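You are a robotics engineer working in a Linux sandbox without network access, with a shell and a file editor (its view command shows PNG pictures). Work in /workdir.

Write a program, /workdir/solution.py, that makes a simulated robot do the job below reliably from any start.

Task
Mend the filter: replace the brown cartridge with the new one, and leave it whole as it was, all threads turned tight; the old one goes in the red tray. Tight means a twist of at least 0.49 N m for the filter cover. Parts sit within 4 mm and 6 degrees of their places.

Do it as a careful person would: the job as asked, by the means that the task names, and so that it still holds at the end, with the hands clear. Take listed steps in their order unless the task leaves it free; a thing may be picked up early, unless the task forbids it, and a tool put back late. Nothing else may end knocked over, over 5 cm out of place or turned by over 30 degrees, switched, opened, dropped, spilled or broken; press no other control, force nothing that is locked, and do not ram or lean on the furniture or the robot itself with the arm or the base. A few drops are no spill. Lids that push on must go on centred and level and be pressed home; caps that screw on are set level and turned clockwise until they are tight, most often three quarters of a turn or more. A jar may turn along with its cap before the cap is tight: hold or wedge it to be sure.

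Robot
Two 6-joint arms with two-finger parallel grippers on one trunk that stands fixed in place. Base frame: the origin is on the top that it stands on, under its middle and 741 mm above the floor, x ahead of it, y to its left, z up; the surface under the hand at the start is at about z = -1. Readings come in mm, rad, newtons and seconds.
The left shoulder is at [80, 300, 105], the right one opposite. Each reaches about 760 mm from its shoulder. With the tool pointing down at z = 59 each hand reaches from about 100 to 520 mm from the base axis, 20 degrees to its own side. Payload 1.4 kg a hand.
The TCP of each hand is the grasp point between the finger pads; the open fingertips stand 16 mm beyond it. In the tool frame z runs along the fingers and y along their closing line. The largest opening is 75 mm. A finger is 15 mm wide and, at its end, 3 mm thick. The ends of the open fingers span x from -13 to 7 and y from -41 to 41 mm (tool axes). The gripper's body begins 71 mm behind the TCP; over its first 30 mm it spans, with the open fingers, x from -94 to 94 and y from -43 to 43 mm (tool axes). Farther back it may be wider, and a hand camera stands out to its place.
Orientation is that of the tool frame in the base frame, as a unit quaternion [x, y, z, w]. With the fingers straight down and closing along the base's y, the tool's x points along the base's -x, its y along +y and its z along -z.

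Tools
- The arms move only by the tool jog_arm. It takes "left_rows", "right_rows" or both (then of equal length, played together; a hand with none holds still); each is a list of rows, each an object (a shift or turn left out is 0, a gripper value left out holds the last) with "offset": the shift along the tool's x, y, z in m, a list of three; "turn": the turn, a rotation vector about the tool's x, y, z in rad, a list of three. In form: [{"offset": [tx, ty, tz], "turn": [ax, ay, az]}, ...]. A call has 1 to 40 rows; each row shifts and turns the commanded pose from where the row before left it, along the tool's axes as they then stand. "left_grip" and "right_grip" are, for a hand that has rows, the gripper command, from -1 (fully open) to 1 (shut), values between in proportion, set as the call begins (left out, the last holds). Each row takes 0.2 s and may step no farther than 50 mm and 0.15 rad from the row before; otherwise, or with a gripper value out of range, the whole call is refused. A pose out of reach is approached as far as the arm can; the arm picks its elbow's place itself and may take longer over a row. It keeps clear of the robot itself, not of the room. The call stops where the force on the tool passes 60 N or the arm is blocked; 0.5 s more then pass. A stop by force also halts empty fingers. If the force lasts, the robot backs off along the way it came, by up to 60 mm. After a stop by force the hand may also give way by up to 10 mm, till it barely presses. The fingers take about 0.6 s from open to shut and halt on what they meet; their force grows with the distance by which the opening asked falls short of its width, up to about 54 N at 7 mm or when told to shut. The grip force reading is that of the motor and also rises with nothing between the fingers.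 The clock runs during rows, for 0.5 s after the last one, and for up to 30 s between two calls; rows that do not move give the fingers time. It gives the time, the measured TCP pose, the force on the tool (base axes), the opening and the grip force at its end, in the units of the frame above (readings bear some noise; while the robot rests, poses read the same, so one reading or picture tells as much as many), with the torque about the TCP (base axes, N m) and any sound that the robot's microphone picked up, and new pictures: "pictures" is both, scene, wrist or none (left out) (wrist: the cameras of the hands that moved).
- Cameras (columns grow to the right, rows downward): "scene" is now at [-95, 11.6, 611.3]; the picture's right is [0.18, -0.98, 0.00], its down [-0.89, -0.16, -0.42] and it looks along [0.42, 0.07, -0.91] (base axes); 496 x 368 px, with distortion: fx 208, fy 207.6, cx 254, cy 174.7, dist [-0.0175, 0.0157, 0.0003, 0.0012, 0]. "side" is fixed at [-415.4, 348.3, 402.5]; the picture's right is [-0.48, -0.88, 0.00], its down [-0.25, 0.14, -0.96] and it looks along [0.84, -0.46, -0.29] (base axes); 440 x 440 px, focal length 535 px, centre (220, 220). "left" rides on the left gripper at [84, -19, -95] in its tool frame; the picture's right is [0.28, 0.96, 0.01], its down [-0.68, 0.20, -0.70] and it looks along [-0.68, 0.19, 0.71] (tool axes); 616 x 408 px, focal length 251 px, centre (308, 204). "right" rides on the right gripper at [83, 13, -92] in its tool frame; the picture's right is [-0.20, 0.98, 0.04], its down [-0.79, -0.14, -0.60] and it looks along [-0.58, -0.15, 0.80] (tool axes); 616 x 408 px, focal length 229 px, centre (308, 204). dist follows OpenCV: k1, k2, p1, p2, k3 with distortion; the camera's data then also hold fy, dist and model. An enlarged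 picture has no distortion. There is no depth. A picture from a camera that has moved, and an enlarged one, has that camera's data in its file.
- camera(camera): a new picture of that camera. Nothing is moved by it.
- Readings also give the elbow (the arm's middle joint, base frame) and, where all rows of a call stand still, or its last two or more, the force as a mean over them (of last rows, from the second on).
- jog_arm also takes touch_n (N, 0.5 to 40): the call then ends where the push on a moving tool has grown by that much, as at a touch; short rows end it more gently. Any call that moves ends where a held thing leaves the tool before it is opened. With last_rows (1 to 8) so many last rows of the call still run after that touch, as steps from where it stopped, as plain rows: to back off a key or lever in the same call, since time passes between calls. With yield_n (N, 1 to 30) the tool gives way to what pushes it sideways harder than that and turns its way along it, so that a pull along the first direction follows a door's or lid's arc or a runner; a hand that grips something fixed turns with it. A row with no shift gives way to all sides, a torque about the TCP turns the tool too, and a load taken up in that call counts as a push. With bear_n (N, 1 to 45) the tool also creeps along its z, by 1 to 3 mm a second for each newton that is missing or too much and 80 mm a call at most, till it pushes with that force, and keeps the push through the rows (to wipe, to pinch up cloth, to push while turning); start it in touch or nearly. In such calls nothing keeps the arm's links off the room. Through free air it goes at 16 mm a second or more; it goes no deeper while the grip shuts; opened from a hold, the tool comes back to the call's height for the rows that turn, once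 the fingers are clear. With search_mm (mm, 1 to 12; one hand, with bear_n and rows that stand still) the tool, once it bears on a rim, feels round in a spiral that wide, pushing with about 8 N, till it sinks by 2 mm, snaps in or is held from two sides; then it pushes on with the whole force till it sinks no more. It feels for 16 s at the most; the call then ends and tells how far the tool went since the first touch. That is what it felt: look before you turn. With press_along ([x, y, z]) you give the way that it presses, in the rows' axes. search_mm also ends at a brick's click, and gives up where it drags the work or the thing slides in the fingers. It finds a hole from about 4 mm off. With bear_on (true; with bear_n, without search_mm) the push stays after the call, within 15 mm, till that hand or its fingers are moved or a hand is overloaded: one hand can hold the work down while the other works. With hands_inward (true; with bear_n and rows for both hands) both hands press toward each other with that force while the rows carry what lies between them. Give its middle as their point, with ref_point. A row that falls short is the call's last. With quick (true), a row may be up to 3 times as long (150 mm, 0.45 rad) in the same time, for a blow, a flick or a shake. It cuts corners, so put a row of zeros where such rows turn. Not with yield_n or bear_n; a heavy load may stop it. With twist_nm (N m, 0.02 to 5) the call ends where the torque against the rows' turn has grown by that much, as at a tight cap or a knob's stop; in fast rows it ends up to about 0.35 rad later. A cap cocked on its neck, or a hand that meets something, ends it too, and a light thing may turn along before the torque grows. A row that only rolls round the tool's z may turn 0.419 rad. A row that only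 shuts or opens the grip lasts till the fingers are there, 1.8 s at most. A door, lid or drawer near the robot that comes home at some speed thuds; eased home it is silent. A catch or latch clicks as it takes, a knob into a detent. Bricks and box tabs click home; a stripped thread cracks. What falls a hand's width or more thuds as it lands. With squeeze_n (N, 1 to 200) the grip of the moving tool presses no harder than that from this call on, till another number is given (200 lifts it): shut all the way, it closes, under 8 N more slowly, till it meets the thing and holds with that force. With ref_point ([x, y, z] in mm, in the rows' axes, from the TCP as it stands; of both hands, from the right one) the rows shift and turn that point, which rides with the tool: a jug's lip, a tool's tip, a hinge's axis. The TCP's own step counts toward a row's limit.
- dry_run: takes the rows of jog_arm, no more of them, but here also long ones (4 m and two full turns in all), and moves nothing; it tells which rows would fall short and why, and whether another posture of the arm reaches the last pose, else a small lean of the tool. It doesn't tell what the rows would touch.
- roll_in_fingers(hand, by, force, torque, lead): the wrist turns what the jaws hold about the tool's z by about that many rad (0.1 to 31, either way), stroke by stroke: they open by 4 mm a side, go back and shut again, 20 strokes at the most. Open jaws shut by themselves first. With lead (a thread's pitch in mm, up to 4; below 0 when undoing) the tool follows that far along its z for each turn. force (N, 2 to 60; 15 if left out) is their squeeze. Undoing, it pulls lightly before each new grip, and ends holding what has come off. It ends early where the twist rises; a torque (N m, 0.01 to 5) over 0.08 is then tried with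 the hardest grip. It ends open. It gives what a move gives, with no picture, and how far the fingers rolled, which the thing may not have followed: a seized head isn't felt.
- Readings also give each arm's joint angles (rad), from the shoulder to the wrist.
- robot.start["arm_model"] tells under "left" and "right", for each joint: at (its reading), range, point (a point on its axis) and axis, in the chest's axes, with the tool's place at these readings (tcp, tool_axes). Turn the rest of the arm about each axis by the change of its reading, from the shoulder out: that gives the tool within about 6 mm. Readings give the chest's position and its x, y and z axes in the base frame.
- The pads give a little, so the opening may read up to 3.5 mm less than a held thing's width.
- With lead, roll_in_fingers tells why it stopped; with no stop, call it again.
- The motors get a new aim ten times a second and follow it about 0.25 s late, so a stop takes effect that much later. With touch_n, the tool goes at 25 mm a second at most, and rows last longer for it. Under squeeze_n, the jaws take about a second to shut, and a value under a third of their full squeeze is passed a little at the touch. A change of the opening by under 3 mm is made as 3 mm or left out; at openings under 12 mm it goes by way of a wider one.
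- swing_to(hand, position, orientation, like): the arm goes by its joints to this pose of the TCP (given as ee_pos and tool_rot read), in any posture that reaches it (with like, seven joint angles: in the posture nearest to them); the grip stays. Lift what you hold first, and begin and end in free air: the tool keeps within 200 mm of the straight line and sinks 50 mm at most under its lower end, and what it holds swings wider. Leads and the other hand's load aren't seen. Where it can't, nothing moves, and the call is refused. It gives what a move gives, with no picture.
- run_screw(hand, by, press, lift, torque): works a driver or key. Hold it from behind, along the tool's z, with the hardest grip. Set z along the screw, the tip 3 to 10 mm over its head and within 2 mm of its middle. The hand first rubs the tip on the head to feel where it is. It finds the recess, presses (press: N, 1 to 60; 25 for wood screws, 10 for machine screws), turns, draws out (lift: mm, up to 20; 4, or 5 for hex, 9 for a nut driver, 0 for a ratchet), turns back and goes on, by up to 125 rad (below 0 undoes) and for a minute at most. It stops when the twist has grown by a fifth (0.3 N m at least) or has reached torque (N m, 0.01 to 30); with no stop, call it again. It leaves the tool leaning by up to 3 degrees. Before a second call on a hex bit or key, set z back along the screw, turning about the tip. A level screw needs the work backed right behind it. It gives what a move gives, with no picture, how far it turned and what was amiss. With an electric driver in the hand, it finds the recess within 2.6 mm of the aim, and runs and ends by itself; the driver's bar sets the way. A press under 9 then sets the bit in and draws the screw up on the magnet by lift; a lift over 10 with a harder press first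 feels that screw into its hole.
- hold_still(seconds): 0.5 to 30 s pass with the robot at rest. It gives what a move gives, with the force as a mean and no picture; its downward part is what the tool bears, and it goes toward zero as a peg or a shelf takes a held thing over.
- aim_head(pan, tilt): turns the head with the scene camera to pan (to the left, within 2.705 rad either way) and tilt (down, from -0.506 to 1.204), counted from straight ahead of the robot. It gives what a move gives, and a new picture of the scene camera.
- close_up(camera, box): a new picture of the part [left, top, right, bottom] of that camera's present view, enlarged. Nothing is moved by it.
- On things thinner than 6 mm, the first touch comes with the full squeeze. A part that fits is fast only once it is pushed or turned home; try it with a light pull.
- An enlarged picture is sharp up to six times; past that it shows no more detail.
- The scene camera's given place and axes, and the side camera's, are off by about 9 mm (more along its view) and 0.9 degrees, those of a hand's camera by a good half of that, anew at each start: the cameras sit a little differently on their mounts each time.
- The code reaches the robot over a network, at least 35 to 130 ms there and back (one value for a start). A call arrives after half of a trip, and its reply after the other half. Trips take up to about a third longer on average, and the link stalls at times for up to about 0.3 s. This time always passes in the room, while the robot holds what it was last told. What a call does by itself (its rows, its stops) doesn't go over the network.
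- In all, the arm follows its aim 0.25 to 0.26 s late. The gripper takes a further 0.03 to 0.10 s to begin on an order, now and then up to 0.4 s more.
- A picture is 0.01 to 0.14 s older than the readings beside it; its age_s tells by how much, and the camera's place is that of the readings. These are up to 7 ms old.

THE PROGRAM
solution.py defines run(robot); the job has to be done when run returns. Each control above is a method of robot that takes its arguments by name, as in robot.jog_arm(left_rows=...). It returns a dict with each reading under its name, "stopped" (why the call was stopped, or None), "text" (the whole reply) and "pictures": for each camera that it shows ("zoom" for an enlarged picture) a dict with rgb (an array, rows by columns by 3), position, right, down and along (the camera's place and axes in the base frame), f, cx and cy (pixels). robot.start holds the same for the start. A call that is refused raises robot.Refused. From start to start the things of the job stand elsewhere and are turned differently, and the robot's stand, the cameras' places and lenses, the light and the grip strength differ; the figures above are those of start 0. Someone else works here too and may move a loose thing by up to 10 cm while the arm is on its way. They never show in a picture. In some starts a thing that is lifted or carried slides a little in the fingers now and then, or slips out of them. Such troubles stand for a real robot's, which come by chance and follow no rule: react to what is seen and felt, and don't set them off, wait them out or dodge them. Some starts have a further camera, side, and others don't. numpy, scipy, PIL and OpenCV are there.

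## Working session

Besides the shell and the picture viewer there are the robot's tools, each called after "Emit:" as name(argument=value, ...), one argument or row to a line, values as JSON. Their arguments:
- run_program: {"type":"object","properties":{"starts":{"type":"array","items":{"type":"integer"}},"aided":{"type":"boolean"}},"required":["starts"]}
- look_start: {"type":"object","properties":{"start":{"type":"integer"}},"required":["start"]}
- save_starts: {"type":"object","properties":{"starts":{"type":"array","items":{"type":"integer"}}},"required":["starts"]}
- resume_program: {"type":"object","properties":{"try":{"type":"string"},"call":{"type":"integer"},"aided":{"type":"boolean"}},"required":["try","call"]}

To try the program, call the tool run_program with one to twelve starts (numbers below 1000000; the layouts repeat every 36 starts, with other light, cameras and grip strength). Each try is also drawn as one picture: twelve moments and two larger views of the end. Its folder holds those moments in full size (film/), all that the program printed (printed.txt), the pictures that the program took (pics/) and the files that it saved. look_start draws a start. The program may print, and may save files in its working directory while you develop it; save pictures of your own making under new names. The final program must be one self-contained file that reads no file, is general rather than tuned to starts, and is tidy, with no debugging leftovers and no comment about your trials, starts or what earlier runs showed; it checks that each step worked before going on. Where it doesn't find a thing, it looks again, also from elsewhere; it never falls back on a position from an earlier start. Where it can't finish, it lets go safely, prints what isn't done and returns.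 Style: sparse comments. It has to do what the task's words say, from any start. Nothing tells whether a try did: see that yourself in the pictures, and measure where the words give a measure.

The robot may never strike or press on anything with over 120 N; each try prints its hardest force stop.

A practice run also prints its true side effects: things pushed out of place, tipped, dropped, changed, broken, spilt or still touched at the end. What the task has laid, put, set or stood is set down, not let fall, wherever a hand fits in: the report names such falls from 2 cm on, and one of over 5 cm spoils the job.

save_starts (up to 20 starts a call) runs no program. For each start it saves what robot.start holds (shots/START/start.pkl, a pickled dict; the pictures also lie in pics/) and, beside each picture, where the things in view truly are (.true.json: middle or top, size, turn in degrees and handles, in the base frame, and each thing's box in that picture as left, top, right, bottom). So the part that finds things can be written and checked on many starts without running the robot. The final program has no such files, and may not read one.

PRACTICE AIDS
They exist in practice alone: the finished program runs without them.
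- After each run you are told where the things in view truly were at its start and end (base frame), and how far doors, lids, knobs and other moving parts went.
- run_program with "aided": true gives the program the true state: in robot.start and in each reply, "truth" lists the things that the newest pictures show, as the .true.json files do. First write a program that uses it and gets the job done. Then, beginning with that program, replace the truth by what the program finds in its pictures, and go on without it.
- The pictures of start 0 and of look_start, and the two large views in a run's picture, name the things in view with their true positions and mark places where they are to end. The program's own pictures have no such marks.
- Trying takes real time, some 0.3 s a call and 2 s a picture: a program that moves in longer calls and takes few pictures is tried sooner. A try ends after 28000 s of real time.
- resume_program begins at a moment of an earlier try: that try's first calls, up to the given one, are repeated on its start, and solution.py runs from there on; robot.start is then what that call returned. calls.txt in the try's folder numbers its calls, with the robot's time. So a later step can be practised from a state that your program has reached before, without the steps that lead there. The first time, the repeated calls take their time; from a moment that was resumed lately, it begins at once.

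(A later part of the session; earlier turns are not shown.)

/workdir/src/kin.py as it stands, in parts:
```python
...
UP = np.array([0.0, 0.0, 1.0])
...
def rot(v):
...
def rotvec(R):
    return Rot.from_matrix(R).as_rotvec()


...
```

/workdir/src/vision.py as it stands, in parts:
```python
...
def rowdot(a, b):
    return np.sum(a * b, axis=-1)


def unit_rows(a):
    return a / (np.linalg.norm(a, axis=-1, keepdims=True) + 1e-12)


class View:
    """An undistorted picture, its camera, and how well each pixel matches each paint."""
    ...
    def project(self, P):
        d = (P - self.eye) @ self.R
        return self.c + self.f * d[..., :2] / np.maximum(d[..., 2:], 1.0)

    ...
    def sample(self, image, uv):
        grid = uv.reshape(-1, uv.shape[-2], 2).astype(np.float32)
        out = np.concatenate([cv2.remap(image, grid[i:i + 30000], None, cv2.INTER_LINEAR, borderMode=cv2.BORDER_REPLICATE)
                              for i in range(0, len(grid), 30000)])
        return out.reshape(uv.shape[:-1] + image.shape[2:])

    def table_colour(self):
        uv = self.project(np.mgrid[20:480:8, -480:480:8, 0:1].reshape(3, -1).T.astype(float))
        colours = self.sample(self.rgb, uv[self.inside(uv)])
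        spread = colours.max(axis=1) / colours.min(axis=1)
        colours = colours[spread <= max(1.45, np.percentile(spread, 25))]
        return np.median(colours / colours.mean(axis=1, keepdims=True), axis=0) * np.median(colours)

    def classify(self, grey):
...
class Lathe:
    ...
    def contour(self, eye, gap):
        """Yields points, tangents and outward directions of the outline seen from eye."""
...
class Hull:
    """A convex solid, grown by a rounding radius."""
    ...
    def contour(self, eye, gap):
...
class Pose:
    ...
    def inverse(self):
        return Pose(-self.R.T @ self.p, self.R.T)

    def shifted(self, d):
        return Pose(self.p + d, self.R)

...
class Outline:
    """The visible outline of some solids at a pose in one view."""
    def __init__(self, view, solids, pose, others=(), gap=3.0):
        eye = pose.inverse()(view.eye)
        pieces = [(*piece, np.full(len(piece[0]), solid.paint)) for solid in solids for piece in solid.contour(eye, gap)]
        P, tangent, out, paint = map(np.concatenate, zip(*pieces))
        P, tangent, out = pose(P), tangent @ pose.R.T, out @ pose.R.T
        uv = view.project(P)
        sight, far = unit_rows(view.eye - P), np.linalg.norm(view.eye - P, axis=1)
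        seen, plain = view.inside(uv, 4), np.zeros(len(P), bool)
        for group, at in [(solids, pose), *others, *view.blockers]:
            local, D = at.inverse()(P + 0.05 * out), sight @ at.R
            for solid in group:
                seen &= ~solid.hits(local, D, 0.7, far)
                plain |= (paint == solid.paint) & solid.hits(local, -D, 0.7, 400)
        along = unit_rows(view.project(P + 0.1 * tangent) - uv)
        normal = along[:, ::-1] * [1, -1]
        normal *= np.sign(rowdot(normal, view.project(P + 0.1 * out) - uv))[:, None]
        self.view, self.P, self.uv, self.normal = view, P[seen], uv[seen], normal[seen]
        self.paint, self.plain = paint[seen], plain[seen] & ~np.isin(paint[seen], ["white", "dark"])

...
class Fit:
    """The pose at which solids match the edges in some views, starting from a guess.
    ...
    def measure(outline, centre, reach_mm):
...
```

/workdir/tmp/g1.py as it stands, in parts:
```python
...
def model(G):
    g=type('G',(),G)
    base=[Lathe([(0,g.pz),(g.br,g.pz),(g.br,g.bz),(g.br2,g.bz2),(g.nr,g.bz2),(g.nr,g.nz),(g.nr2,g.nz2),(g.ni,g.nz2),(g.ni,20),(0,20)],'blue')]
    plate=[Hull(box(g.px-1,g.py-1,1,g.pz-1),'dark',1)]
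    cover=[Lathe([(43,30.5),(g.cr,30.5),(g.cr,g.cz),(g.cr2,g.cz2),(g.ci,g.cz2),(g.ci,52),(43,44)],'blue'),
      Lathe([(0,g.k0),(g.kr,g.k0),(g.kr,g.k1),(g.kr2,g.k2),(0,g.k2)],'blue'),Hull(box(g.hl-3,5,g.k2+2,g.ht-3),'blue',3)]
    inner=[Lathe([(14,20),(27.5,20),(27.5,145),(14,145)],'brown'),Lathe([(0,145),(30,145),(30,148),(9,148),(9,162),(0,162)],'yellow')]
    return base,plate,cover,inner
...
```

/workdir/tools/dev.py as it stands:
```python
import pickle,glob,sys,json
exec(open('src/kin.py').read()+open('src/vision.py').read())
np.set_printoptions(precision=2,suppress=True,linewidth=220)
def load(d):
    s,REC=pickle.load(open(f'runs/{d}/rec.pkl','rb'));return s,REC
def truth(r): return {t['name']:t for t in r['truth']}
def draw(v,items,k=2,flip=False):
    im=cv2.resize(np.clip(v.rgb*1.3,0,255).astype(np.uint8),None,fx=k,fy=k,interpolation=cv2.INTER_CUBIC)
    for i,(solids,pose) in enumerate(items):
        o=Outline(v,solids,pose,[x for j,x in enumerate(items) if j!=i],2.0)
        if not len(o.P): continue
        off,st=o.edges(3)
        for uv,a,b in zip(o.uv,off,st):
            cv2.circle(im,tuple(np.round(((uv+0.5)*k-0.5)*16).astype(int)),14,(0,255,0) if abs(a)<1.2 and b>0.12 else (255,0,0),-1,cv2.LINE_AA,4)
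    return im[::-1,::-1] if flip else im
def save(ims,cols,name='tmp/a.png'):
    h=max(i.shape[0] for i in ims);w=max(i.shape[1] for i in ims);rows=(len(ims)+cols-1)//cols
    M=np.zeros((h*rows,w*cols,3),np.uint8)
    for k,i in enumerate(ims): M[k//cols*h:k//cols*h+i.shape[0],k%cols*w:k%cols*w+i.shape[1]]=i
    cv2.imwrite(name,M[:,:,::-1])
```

View /workdir/tmp/a.png

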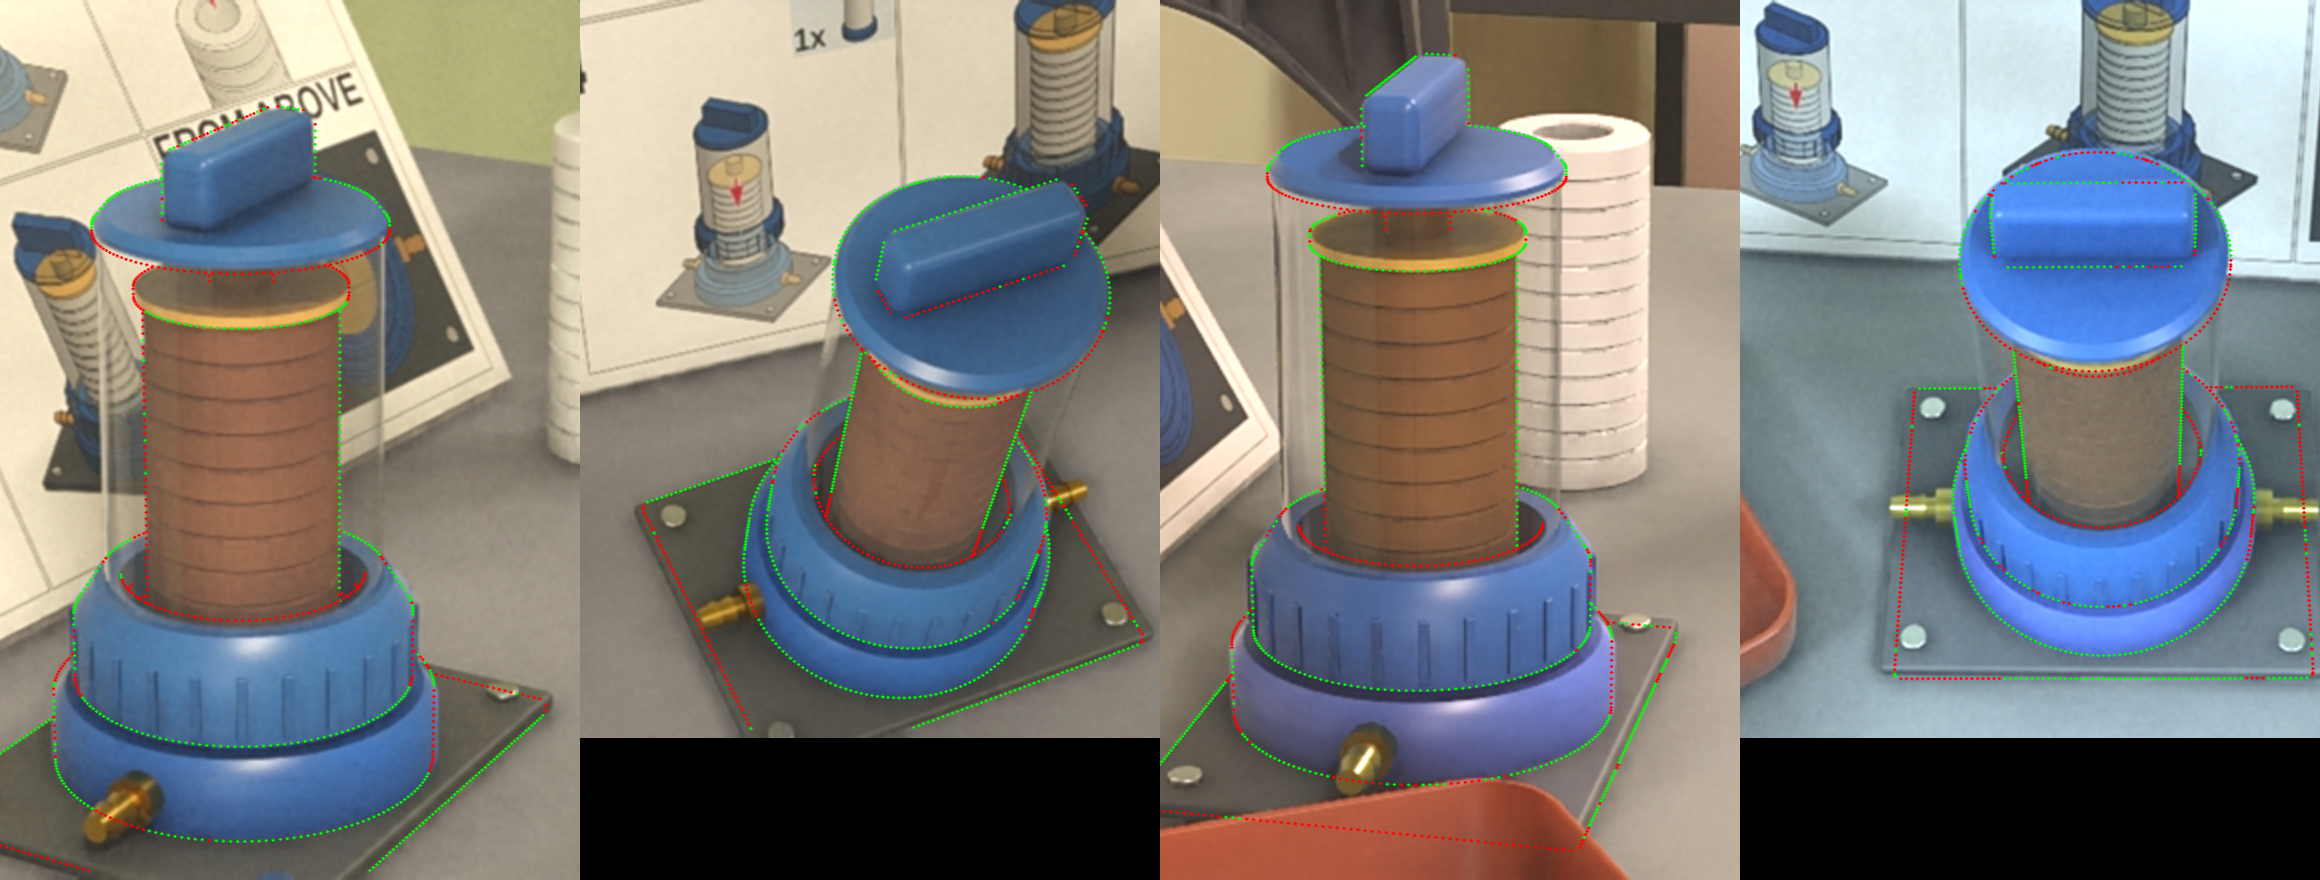

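```bash
cd /workdir; cat > tools/geom.py <<'EOF'
from scipy.spatial import cKDTree
def refine_geom(G,items,keys,iters=4,reaches=(2.5,1.5,1,0.8,0.8,0.8)):
    """items: [view, G->solids, pose, pivot, spread]"""
    G=dict(G)
    for it in range(iters):
        H=np.eye(len(keys))*0.3;g=np.zeros(len(keys));Q=[]
        for item in items:
            v,mk,pose,piv,spread=item[:5]; others=item[5] if len(item)>5 else ()
            S=mk(G);F=Fit([v],S,pose,spread,piv,others);item[2]=pose=F.pose;Q.append(F.quality)
            o=Outline(v,S,pose,others,2.0);J,off,w,_=Fit.measure(o,pose(piv),reaches[it])
            A=np.zeros((len(off),len(keys)))
            for j,k in enumerate(keys):
                S2=mk({**G,k:G[k]+0.01});eye=pose.inverse()(v.eye)
                P2=pose(np.concatenate([p[0] for s in S2 for p in s.contour(eye,2.0)]))
                d,i=cKDTree(P2).query(o.P)
                A[:,j]=np.where(d<0.05,rowdot(v.project(P2[i])-o.uv,o.normal)/0.01,0)
            Hp=np.linalg.inv((J.T*w)@J+np.diag(1/np.maximum(np.array(spread),1e-5)**2));B=(A.T*w)@J
            H+=(A.T*w)@A-B@Hp@B.T;g+=A.T@(w*off)-B@Hp@(J.T@(w*off))
        d=np.linalg.solve(H,g)*1.3
        for k,x in zip(keys,d): G[k]=round(float(G[k]+x),2)
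        print(it,'q',np.mean(Q).round(3),np.min(Q).round(2),'step',np.abs(d).max().round(2))
    print(G);print({k:round(float(x),2) for k,x in zip(keys,np.sqrt(np.diag(np.linalg.inv(H))))})
    return G
EOF
cat > tmp/g2.py <<'EOF'
__name__='x'
exec(open('tmp/g1.py').read());exec(open('tools/geom.py').read())
G.update(k0=165,k1=167,px=78,py=61,br=55.3)
items=[]
full=lambda G:sum(model(G),[])
for st in (0,3):
    o=pickle.load(open(f'runs/004_start{st}/out.pkl','rb'));T=truth(o[0]);t=T['filter cover']
    pose=Pose([*t['centre'][:2],T['red tray']['foot_top_z'][0]],rot(UP*np.radians(t['yaw'])))
    if st==0: pose0=pose;s0=o[0]
    for cam,k in (('side',1),('scene',5)):
        v=View(o[k]['pictures']['zoom']).classify(View(o[0]['pictures'][cam]).table_colour())
        F=Fit([v],full(G),pose,[20,20,20,.02,.02,.02],[0,0,90],search=[24,24,24])
        items.append([v,full,F.pose,[0,0,90],[20,20,20,.05,.05,.05]])
for st in (1,2,3,6,8,9):
    s,REC=load(f'009_start{st}');T=truth(s);t=T['filter cover']
    pose=Pose([*t['centre'][:2],T['red tray']['foot_top_z'][0]],rot(UP*np.radians(t['yaw'])))
    for n in (3,8,11,18,19):
        (cam,p),=REC[n][2]['pictures'].items()
        v=View(p).classify(View(s['pictures']['scene' if cam=='zoom' else cam]).table_colour())
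        F=Fit([v],full(G),pose,[20,20,20,.06,.06,.06],[0,0,130],search=[30,30,30])
        if F.quality>0.45: items.append([v,full,F.pose,[0,0,130],[20,20,20,.05,.05,.05]])
bare=lambda G:sum(model(G)[:2],[])
for d,n0,ns in (('006_start0',0,(106,108)),('007_start0',108,(113,131,135))):
    s,REC=load(d)
    for n in ns:
        e=REC[n-n0-1];(cam,p),=e[2]['pictures'].items()
        v=View(p).classify(View(s0['pictures'][e[1].get('camera',cam)]).table_colour())
        F=Fit([v],bare(G),pose0,[20,20,20,.03,.03,.03],[0,0,30],search=[30,30,30])
        oth=[(model(G)[3],F.pose.shifted([-2,0.5,0]))] if n!=135 else []
        print(n,F.quality,F.pose.p-pose0.p)
        items.append([v,bare,F.pose,[0,0,30],[20,20,20,.05,.05,.05],oth])
print(len(items))
G=refine_geom(G,items,[k for k in G],5)
pickle.dump(G,open('tmp/G.pkl','wb'))
save([draw(i[0],[(i[1](G),i[2])]+(i[5] if len(i)>5 else []),k=1.5 if 0 else 2)[:740,150:900] for i in (items[3],items[6],items[-3],items[-1])],2)
EOF
time python3 tmp/g2.py
```

```text
106 0.7266666666666667 [-8.47 12.57  1.03]
108 0.6503496503496503 [-28.95 -10.24  11.87]
113 0.5437665782493368 [3.28 7.37 9.07]
131 0.5072886297376094 [3.3  8.55 6.89]
135 0.5171503957783641 [-24.21 -11.12   5.  ]
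36
0 q 0.647 0.54 step 1.14
1 q 0.761 0.51 step 1.18
2 q 0.803 0.48 step 0.57
3 q 0.806 0.48 step 0.23
4 q 0.806 0.48 step 0.23
{'br': 56.01, 'bz': 23.84, 'br2': 52.29, 'bz2': 29.92, 'pz': 6.13, 'px': 79.83, 'py': 61.7, 'cr': 49.13, 'cz': 49.09, 'cr2': 42.99, 'cz2': 60.43, 'ci': 35.92, 'kr': 40.98, 'k0': 165.43, 'k1': 167.41, 'kr2': 37.96, 'k2': 170.6, 'hl': 29.74, 'ht': 192.24, 'nr': 42.63, 'nz': 41.75, 'nr2': 41.21, 'nz2': 44.38, 'ni': 34.42}
{'br': 0.07, 'bz': 0.32, 'br2': 0.83, 'bz2': 1.05, 'pz': 0.16, 'px': 0.11, 'py': 0.12, 'cr': 0.09, 'cz': 0.49, 'cr2': 0.23, 'cz2': 0.15, 'ci': 0.11, 'kr': 0.09, 'k0': 0.12, 'k1': 0.24, 'kr2': 0.33, 'k2': 0.24, 'hl': 0.13, 'ht': 0.15, 'nr': 0.16, 'nz': 0.71, 'nr2': 0.37, 'nz2': 0.53, 'ni': 0.21}
real	1m5.280s
user	1m3.658s
sys	0m0.875s
```

View /workdir/tmp/a.png

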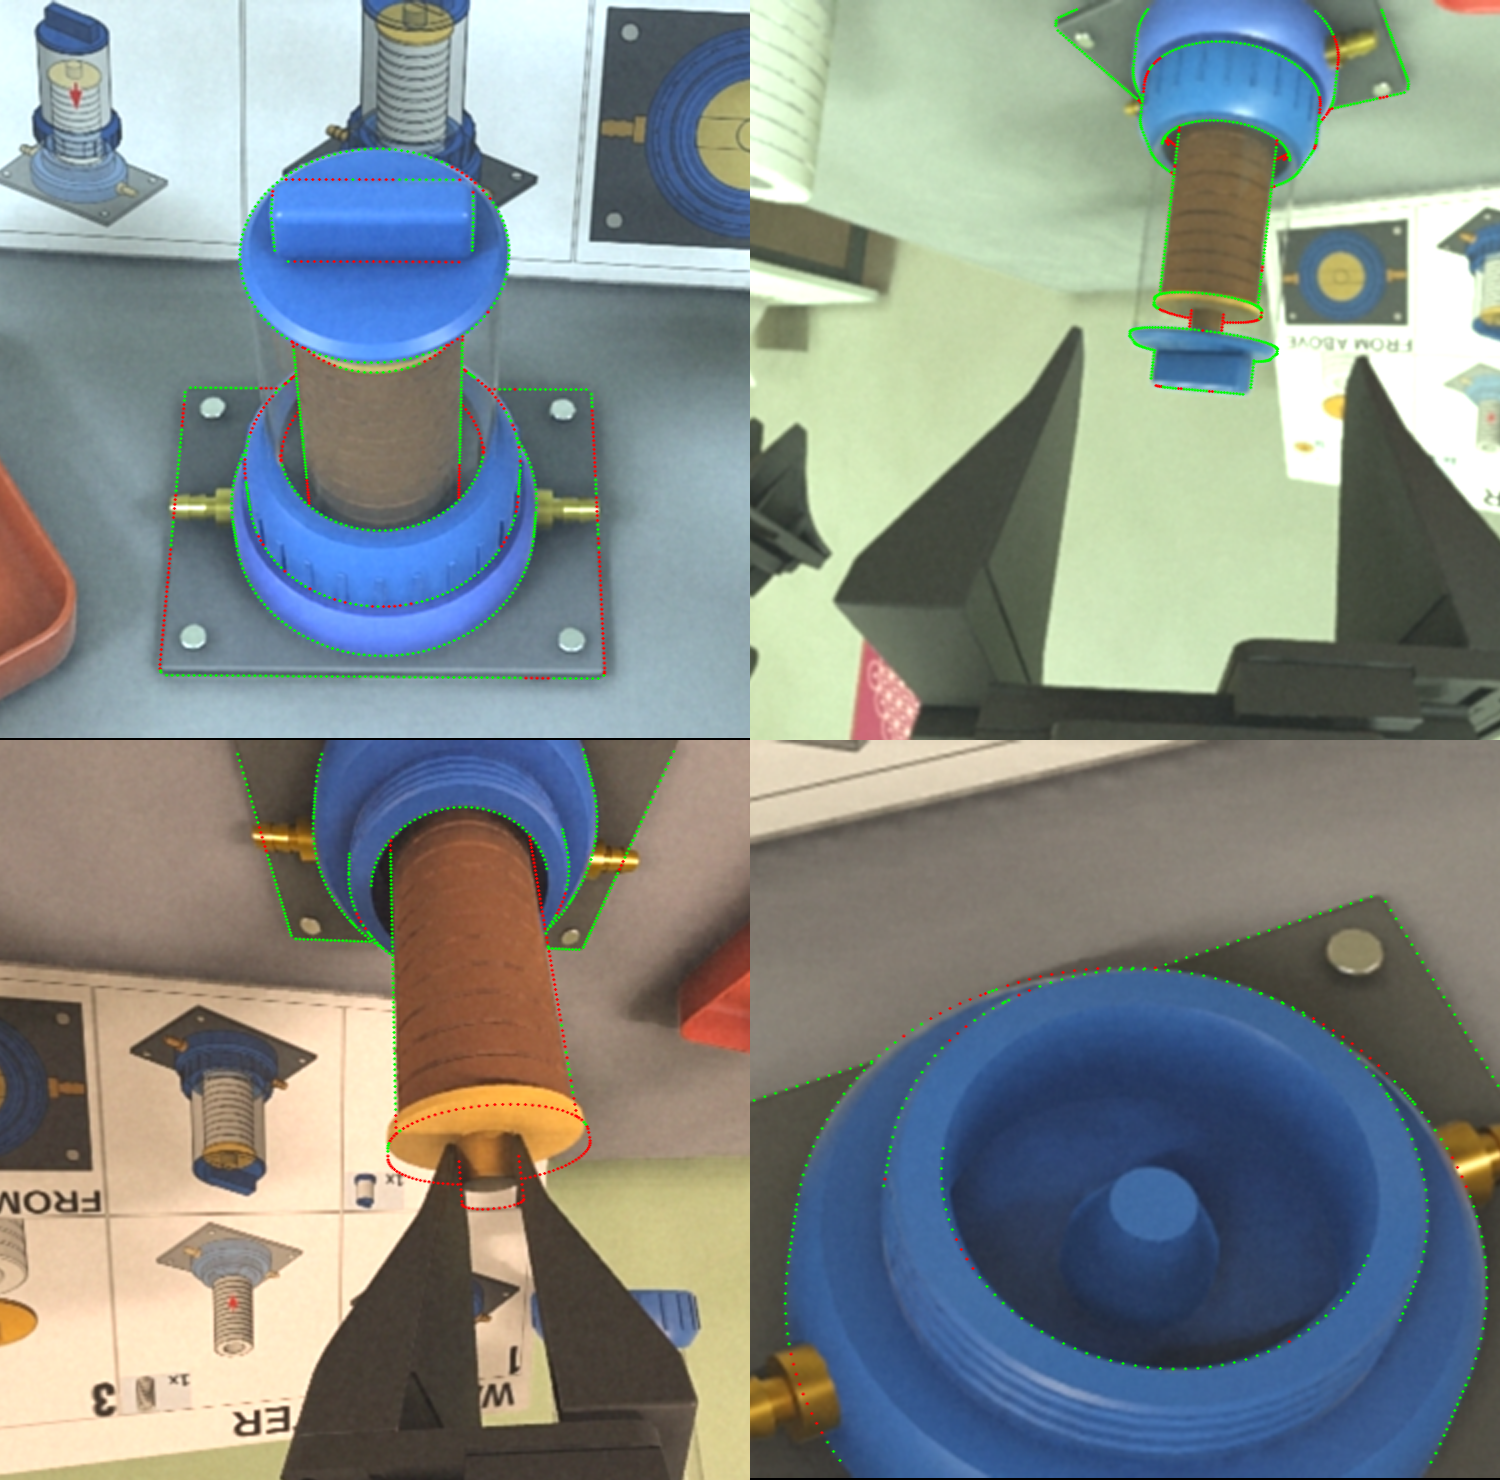

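```bash
cd /workdir
cat > tmp/f1.py <<'EOF'
exec(open('tools/dev.py').read())
# warp wrist pictures onto the pad planes (x,z), averaged over starts
acc={}
X,Z=np.meshgrid(np.arange(-60,40,0.2),np.arange(-70,30,0.2))
ims=[]
for st in (1,4,8):
    s=pickle.load(open(f'shots/{st}/start.pkl','rb'))
    for h,sg in (('left',1),('right',-1)):
        v=View(s['pictures'][h]);T=Pose(s[h+'_ee_pos'],Rot.from_quat(s[h+'_tool_rot']).as_matrix())
        P=np.stack([X,0*X+sg*37.5,Z],-1)
        im=np.clip(v.sample(v.rgb,v.project(T(P)))*1.8,0,255).astype(np.uint8)
        im[::50]=im[::50]//2+60;im[:,::50]=im[:,::50]//2+60;im[350]=(255,0,0);im[:,300]=(255,0,0)
        ims.append(im)
s,REC=load('007_start0');r=REC[117-109][2];v=View(REC[118-109][2]['pictures']['zoom'])
T=Pose(r['right_ee_pos'],Rot.from_quat(r['right_tool_rot']).as_matrix())
im=np.clip(v.sample(v.rgb,v.project(T(np.stack([X,0*X+9,Z],-1))+[0,12,-7]))*1.8,0,255).astype(np.uint8)
im[::50]=im[::50]//2+60;im[:,::50]=im[:,::50]//2+60;im[350]=(255,0,0);im[:,300]=(255,0,0)
save(ims[:5]+[im],3)
EOF
python3 tmp/f1.py
```

```text
(no output)
```

View /workdir/tmp/a.png

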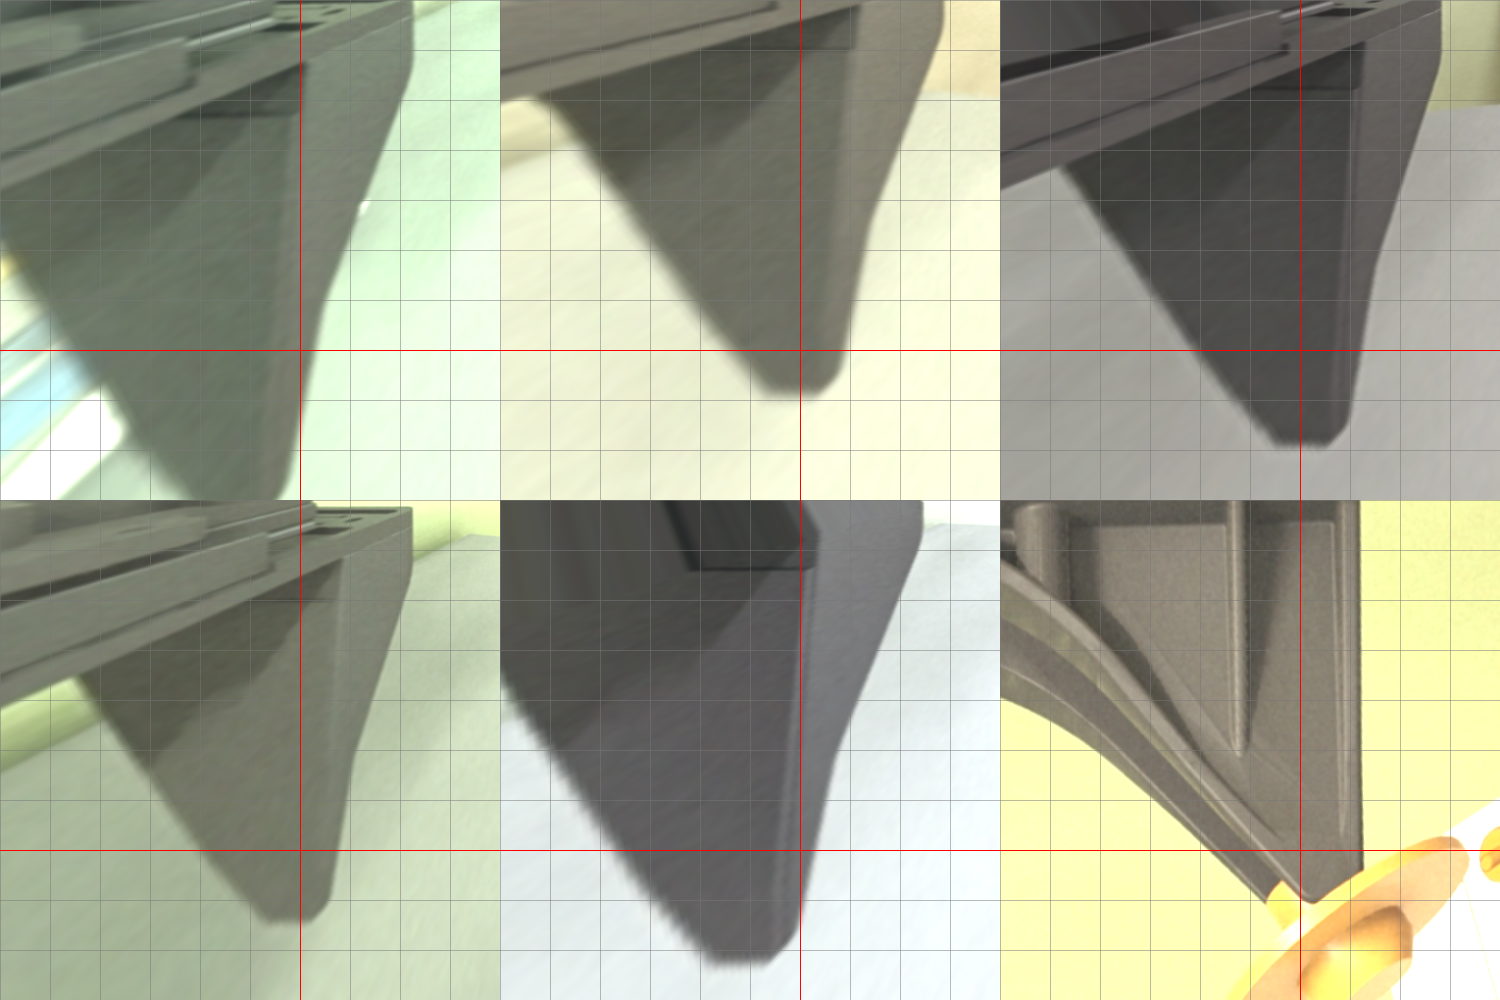

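```bash
cd /workdir; python3 - <<'EOF'
s=open('src/vision.py').read()
s=s.replace('''        along = unit_rows(view.project(P + 0.1 * tangent) - uv)
''','''        seen &= ~(plain & (paint == "dark"))
        along = unit_rows(view.project(P + 0.1 * tangent) - uv)
''').replace('''plain[seen] & ~np.isin(paint[seen], ["white", "dark"])''','plain[seen]')
open('src/vision.py','w').write(s)
EOF
cat > tmp/f2.py <<'EOF'
exec(open('tools/dev.py').read());exec(open('tools/geom.py').read())
G=dict(a=-8,b=4,c=-32,t0=2,t1=10,z1=-18,t2=24,c2=-55,zt=16)
def fingers(G,w=75):
    g=type('G',(),G);out=[]
    for s in (-1,1):
        lv=[[(x,s*(w/2+y),z) for x,y in ((xa,0),(xb,0),(xb,t),(xa,t*0.5))] for xa,xb,t,z in ((g.a,g.b,g.t0,g.zt),(g.c,6.5,g.t1,g.z1),(g.c2,8,g.t2,-50))]
        out+=[Hull(lv[0]+lv[1],'dark'),Hull(lv[1]+lv[2],'dark')]
    return out
items=[];Ts=[]
for f in sorted(glob.glob('shots/*/start.pkl')):
    s=pickle.load(open(f,'rb'))
    for h in ('left','right'):
        v=View(s['pictures'][h]);v.classify(v.table_colour());T=Pose(s[h+'_ee_pos'],Rot.from_quat(s[h+'_tool_rot']).as_matrix())
        for k in ('blue','yellow','brown','red','white','neutral'): del v.maps[k]
        F=Fit([v],fingers(G),T,[5,5,5,.008,.008,.008],[0,0,0],search=[12,12,12])
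        items.append([v,fingers,F.pose,[0,0,0],[5,5,5,.008,.008,.008]]);Ts.append(T)
G=refine_geom(G,items,[k for k in G if k!='zt'],5)
E=np.array([np.r_[(T.inverse()@i[2]).p,np.degrees(rotvec(T.R.T@i[2].R))] for T,i in zip(Ts,items)])
print(E[::2].mean(0),E[1::2].mean(0),E.std(0),np.abs(E).max(0),sep='\n')
print(np.round([Fit([i[0]],fingers(G),i[2],i[4],i[3]).quality for i in items],2))
save([draw(i[0],[(i[1](G),i[2])])[250:,150:1100] for i in (items[2],items[7])],2)
EOF
time python3 tmp/f2.py
```

```text
0 q 0.469 0.29 step 1.42
1 q 0.532 0.41 step 1.76
2 q 0.577 0.5 step 1.8
3 q 0.601 0.52 step 1.58
4 q 0.613 0.54 step 0.9
{'a': -8.28, 'b': 6.15, 'c': -27.78, 't0': 2.37, 't1': 7.05, 'z1': -10.64, 't2': 22.24, 'c2': -54.48, 'zt': 16}
{'a': 0.45, 'b': 0.26, 'c': 0.55, 't0': 0.18, 't1': 0.23, 'z1': 0.55, 't2': 0.21, 'c2': 0.38}
[-0.56 -0.31 -1.89 -0.16  0.23  0.26]
[-0.36 -0.67 -1.89  0.11  0.19 -0.2 ]
[4.02 3.62 5.07 0.24 0.19 0.28]
[10.77  8.45 12.15  0.57  0.55  0.49]
[0.62 0.58 0.58 0.66 0.63 0.53 0.6  0.54 0.68 0.57 0.66 0.54 0.62 0.6  0.65 0.6  0.64 0.64 0.59 0.63 0.68 0.58 0.64 0.62 0.66 0.59 0.6  0.56 0.63 0.55 0.68 0.55 0.62 0.59 0.77 0.56 0.62 0.6 ]
real	0m9.974s
user	0m10.036s
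sys	0m0.132s
```

View /workdir/tmp/a.png

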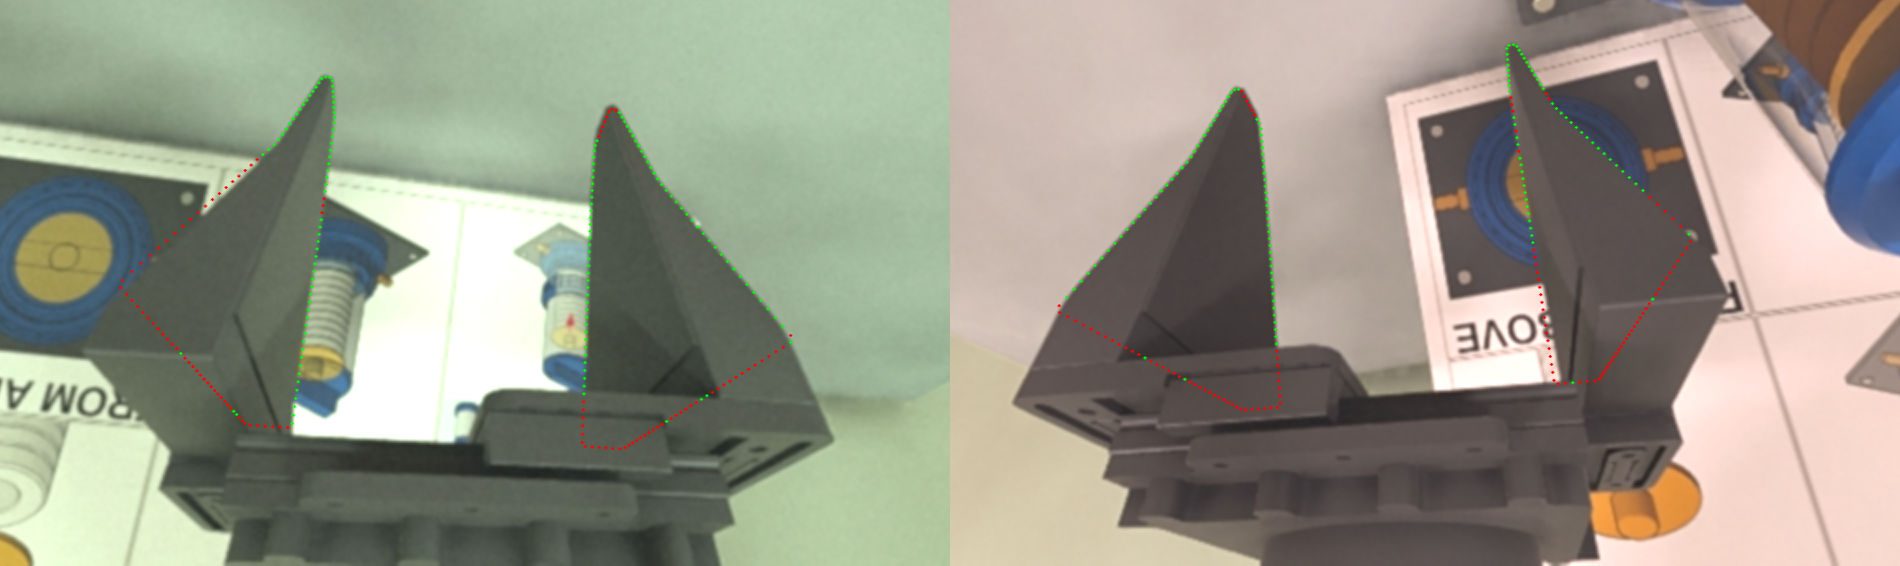

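```bash
cd /workdir; cat > tmp/f2.py <<'EOF'
exec(open('tools/dev.py').read());exec(open('tools/geom.py').read())
G=dict(a=-8.3,b=6,c=-28,t0=2.3,t1=7,z1=-11,t2=16,c2=-45,A=-8.3,B=6,C=-28,T0=2.3,T1=7,Z1=-11,T2=16,C2=-45)
def fingers(G,sg,w=75):
    g=type('G',(),G);out=[]
    for s,L in ((sg,((g.a,g.b,g.t0,16),(g.c,7,g.t1,g.z1),(g.c2,8,g.t2,-36))),(-sg,((g.A,g.B,g.T0,16),(g.C,7,g.T1,g.Z1),(g.C2,8,g.T2,-36)))):
        lv=[[(x,s*(w/2+y),z) for x,y in ((xa,0),(xb,0),(xb,t),(xa,t*0.5))] for xa,xb,t,z in L]
        out+=[Hull(lv[0]+lv[1],'dark'),Hull(lv[1]+lv[2],'dark')]
    return out
PALM=[Hull([(x,y,z) for x in (-60,9) for y in (-70,70) for z in (-34,-40)],'none')]
items=[];Ts=[]
def add(s,h,grey=None):
    v=View(s['pictures'][h]);v.classify(v.table_colour() if grey is None else grey);T=Pose(s[h+'_ee_pos'],Rot.from_quat(s[h+'_tool_rot']).as_matrix())
    for k in ('blue','yellow','brown','red','white','neutral'): del v.maps[k]
    mk=lambda G,sg=(1 if h=='left' else -1),w=s[h+'_gripper_width']:fingers(G,sg,w)
    F=Fit([v],mk(G),T,[5,5,5,.008,.008,.008],[0,0,0],search=[12,12,12])
    items.append([v,mk,F.pose,[0,0,0],[5,5,5,.008,.008,.008],[(PALM,F.pose)]]);Ts.append(T)
for f in sorted(glob.glob('shots/*/start.pkl')):
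    s=pickle.load(open(f,'rb'))
    for h in ('left','right'): add(s,h)
for rep in range(2):
    G=refine_geom(G,items,[k for k in G],4)
    for T,i in zip(Ts,items): i[2]=Pose(i[2].p,T.R);i[5]=[(PALM,i[2])]
s,REC=load('005_start0');s7,R7=load('007_start0')
for r,h in ((REC[7][2],'left'),(REC[8][2],'left'),(REC[24][2],'right'),(REC[25][2],'right'),(R7[127-109][2],'right'),(R7[134-109][2],'right')): add(r if 'left_ee_pos' in r else {**REC[6 if h=='left' else 23][2],**r},h,View(s['pictures'][h]).table_colour())
Fs=[Fit([i[0]],i[1](G),Pose(i[2].p,T.R),i[4],i[3],i[5]) for T,i in zip(Ts,items)]
E=np.array([np.r_[(T.inverse()@F.pose).p,np.degrees(rotvec(T.R.T@F.pose.R))] for T,F in zip(Ts,Fs)])
print(E[:38:2].mean(0),E[1:38:2].mean(0),E[:38].std(0),E[:2],E[38:],sep='\n')
print(np.round([F.quality for F in Fs],2))
EOF
time python3 tmp/f2.py
```

```text
0 q 0.937 0.81 step 1.49
1 q 0.961 0.81 step 0.96
2 q 0.961 0.82 step 0.41
3 q 0.961 0.82 step 0.23
{'a': -5.29, 'b': 6.03, 'c': -27.9, 't0': 2.84, 't1': 6.94, 'z1': -11.64, 't2': 16.03, 'c2': -45.0, 'A': -6.66, 'B': 5.79, 'C': -27.58, 'T0': 2.76, 'T1': 7.12, 'Z1': -12.19, 'T2': 16.21, 'C2': -45.0}
{'a': 0.61, 'b': 0.45, 'c': 0.98, 't0': 0.27, 't1': 0.44, 'z1': 0.79, 't2': 0.55, 'c2': 1.83, 'A': 0.96, 'B': 0.45, 'C': 1.17, 'T0': 0.18, 'T1': 0.27, 'Z1': 0.73, 'T2': 0.37, 'C2': 1.83}
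0 q 0.962 0.81 step 0.15
1 q 0.962 0.81 step 0.19
2 q 0.961 0.81 step 0.16
3 q 0.961 0.81 step 0.09
{'a': -5.0, 'b': 6.22, 'c': -27.82, 't0': 2.86, 't1': 7.08, 'z1': -11.47, 't2': 16.18, 'c2': -45.0, 'A': -6.1, 'B': 6.06, 'C': -27.22, 'T0': 2.76, 'T1': 7.25, 'Z1': -11.93, 'T2': 16.47, 'C2': -45.0}
{'a': 0.61, 'b': 0.45, 'c': 1.0, 't0': 0.27, 't1': 0.44, 'z1': 0.8, 't2': 0.56, 'c2': 1.83, 'A': 0.96, 'B': 0.45, 'C': 1.2, 'T0': 0.18, 'T1': 0.27, 'Z1': 0.74, 'T2': 0.38, 'C2': 1.83}
[-1.41 -0.36 -0.18 -0.05  0.01  0.02]
[-1.2  -0.65 -0.31  0.01 -0.01 -0.01]
[4.06 3.64 5.11 0.13 0.05 0.07]
[[ 2.52 -3.51 -8.02  0.14 -0.08 -0.09]
 [-0.68 -2.61  2.31  0.13 -0.05 -0.06]]
[[ 2.63 -3.66 -8.25  0.11 -0.08 -0.07]
 [ 0.79 -3.36 -3.87  0.06 -0.   -0.05]
 [-0.39 -2.64  1.99  0.09 -0.03 -0.05]
 [ 1.04 -2.44  0.72  0.09 -0.03 -0.01]
 [-0.24 -2.72  1.82  0.15 -0.06 -0.05]
 [ 0.48 -2.32  0.32  0.02 -0.06  0.01]]
[1.   0.94 0.97 1.   1.   0.87 1.   0.92 1.   0.87 0.99 0.92 1.   0.91 1.   0.96 0.97 1.   0.99 1.   1.   0.88 1.   0.99 0.99 0.91 1.   0.96 1.   0.9  1.   0.81 0.97 0.98 1.   0.94 0.99 0.91 0.97 0.63 0.93 0.69 0.99
 0.7 ]
real	0m16.125s
user	0m16.171s
sys	0m0.156s
```

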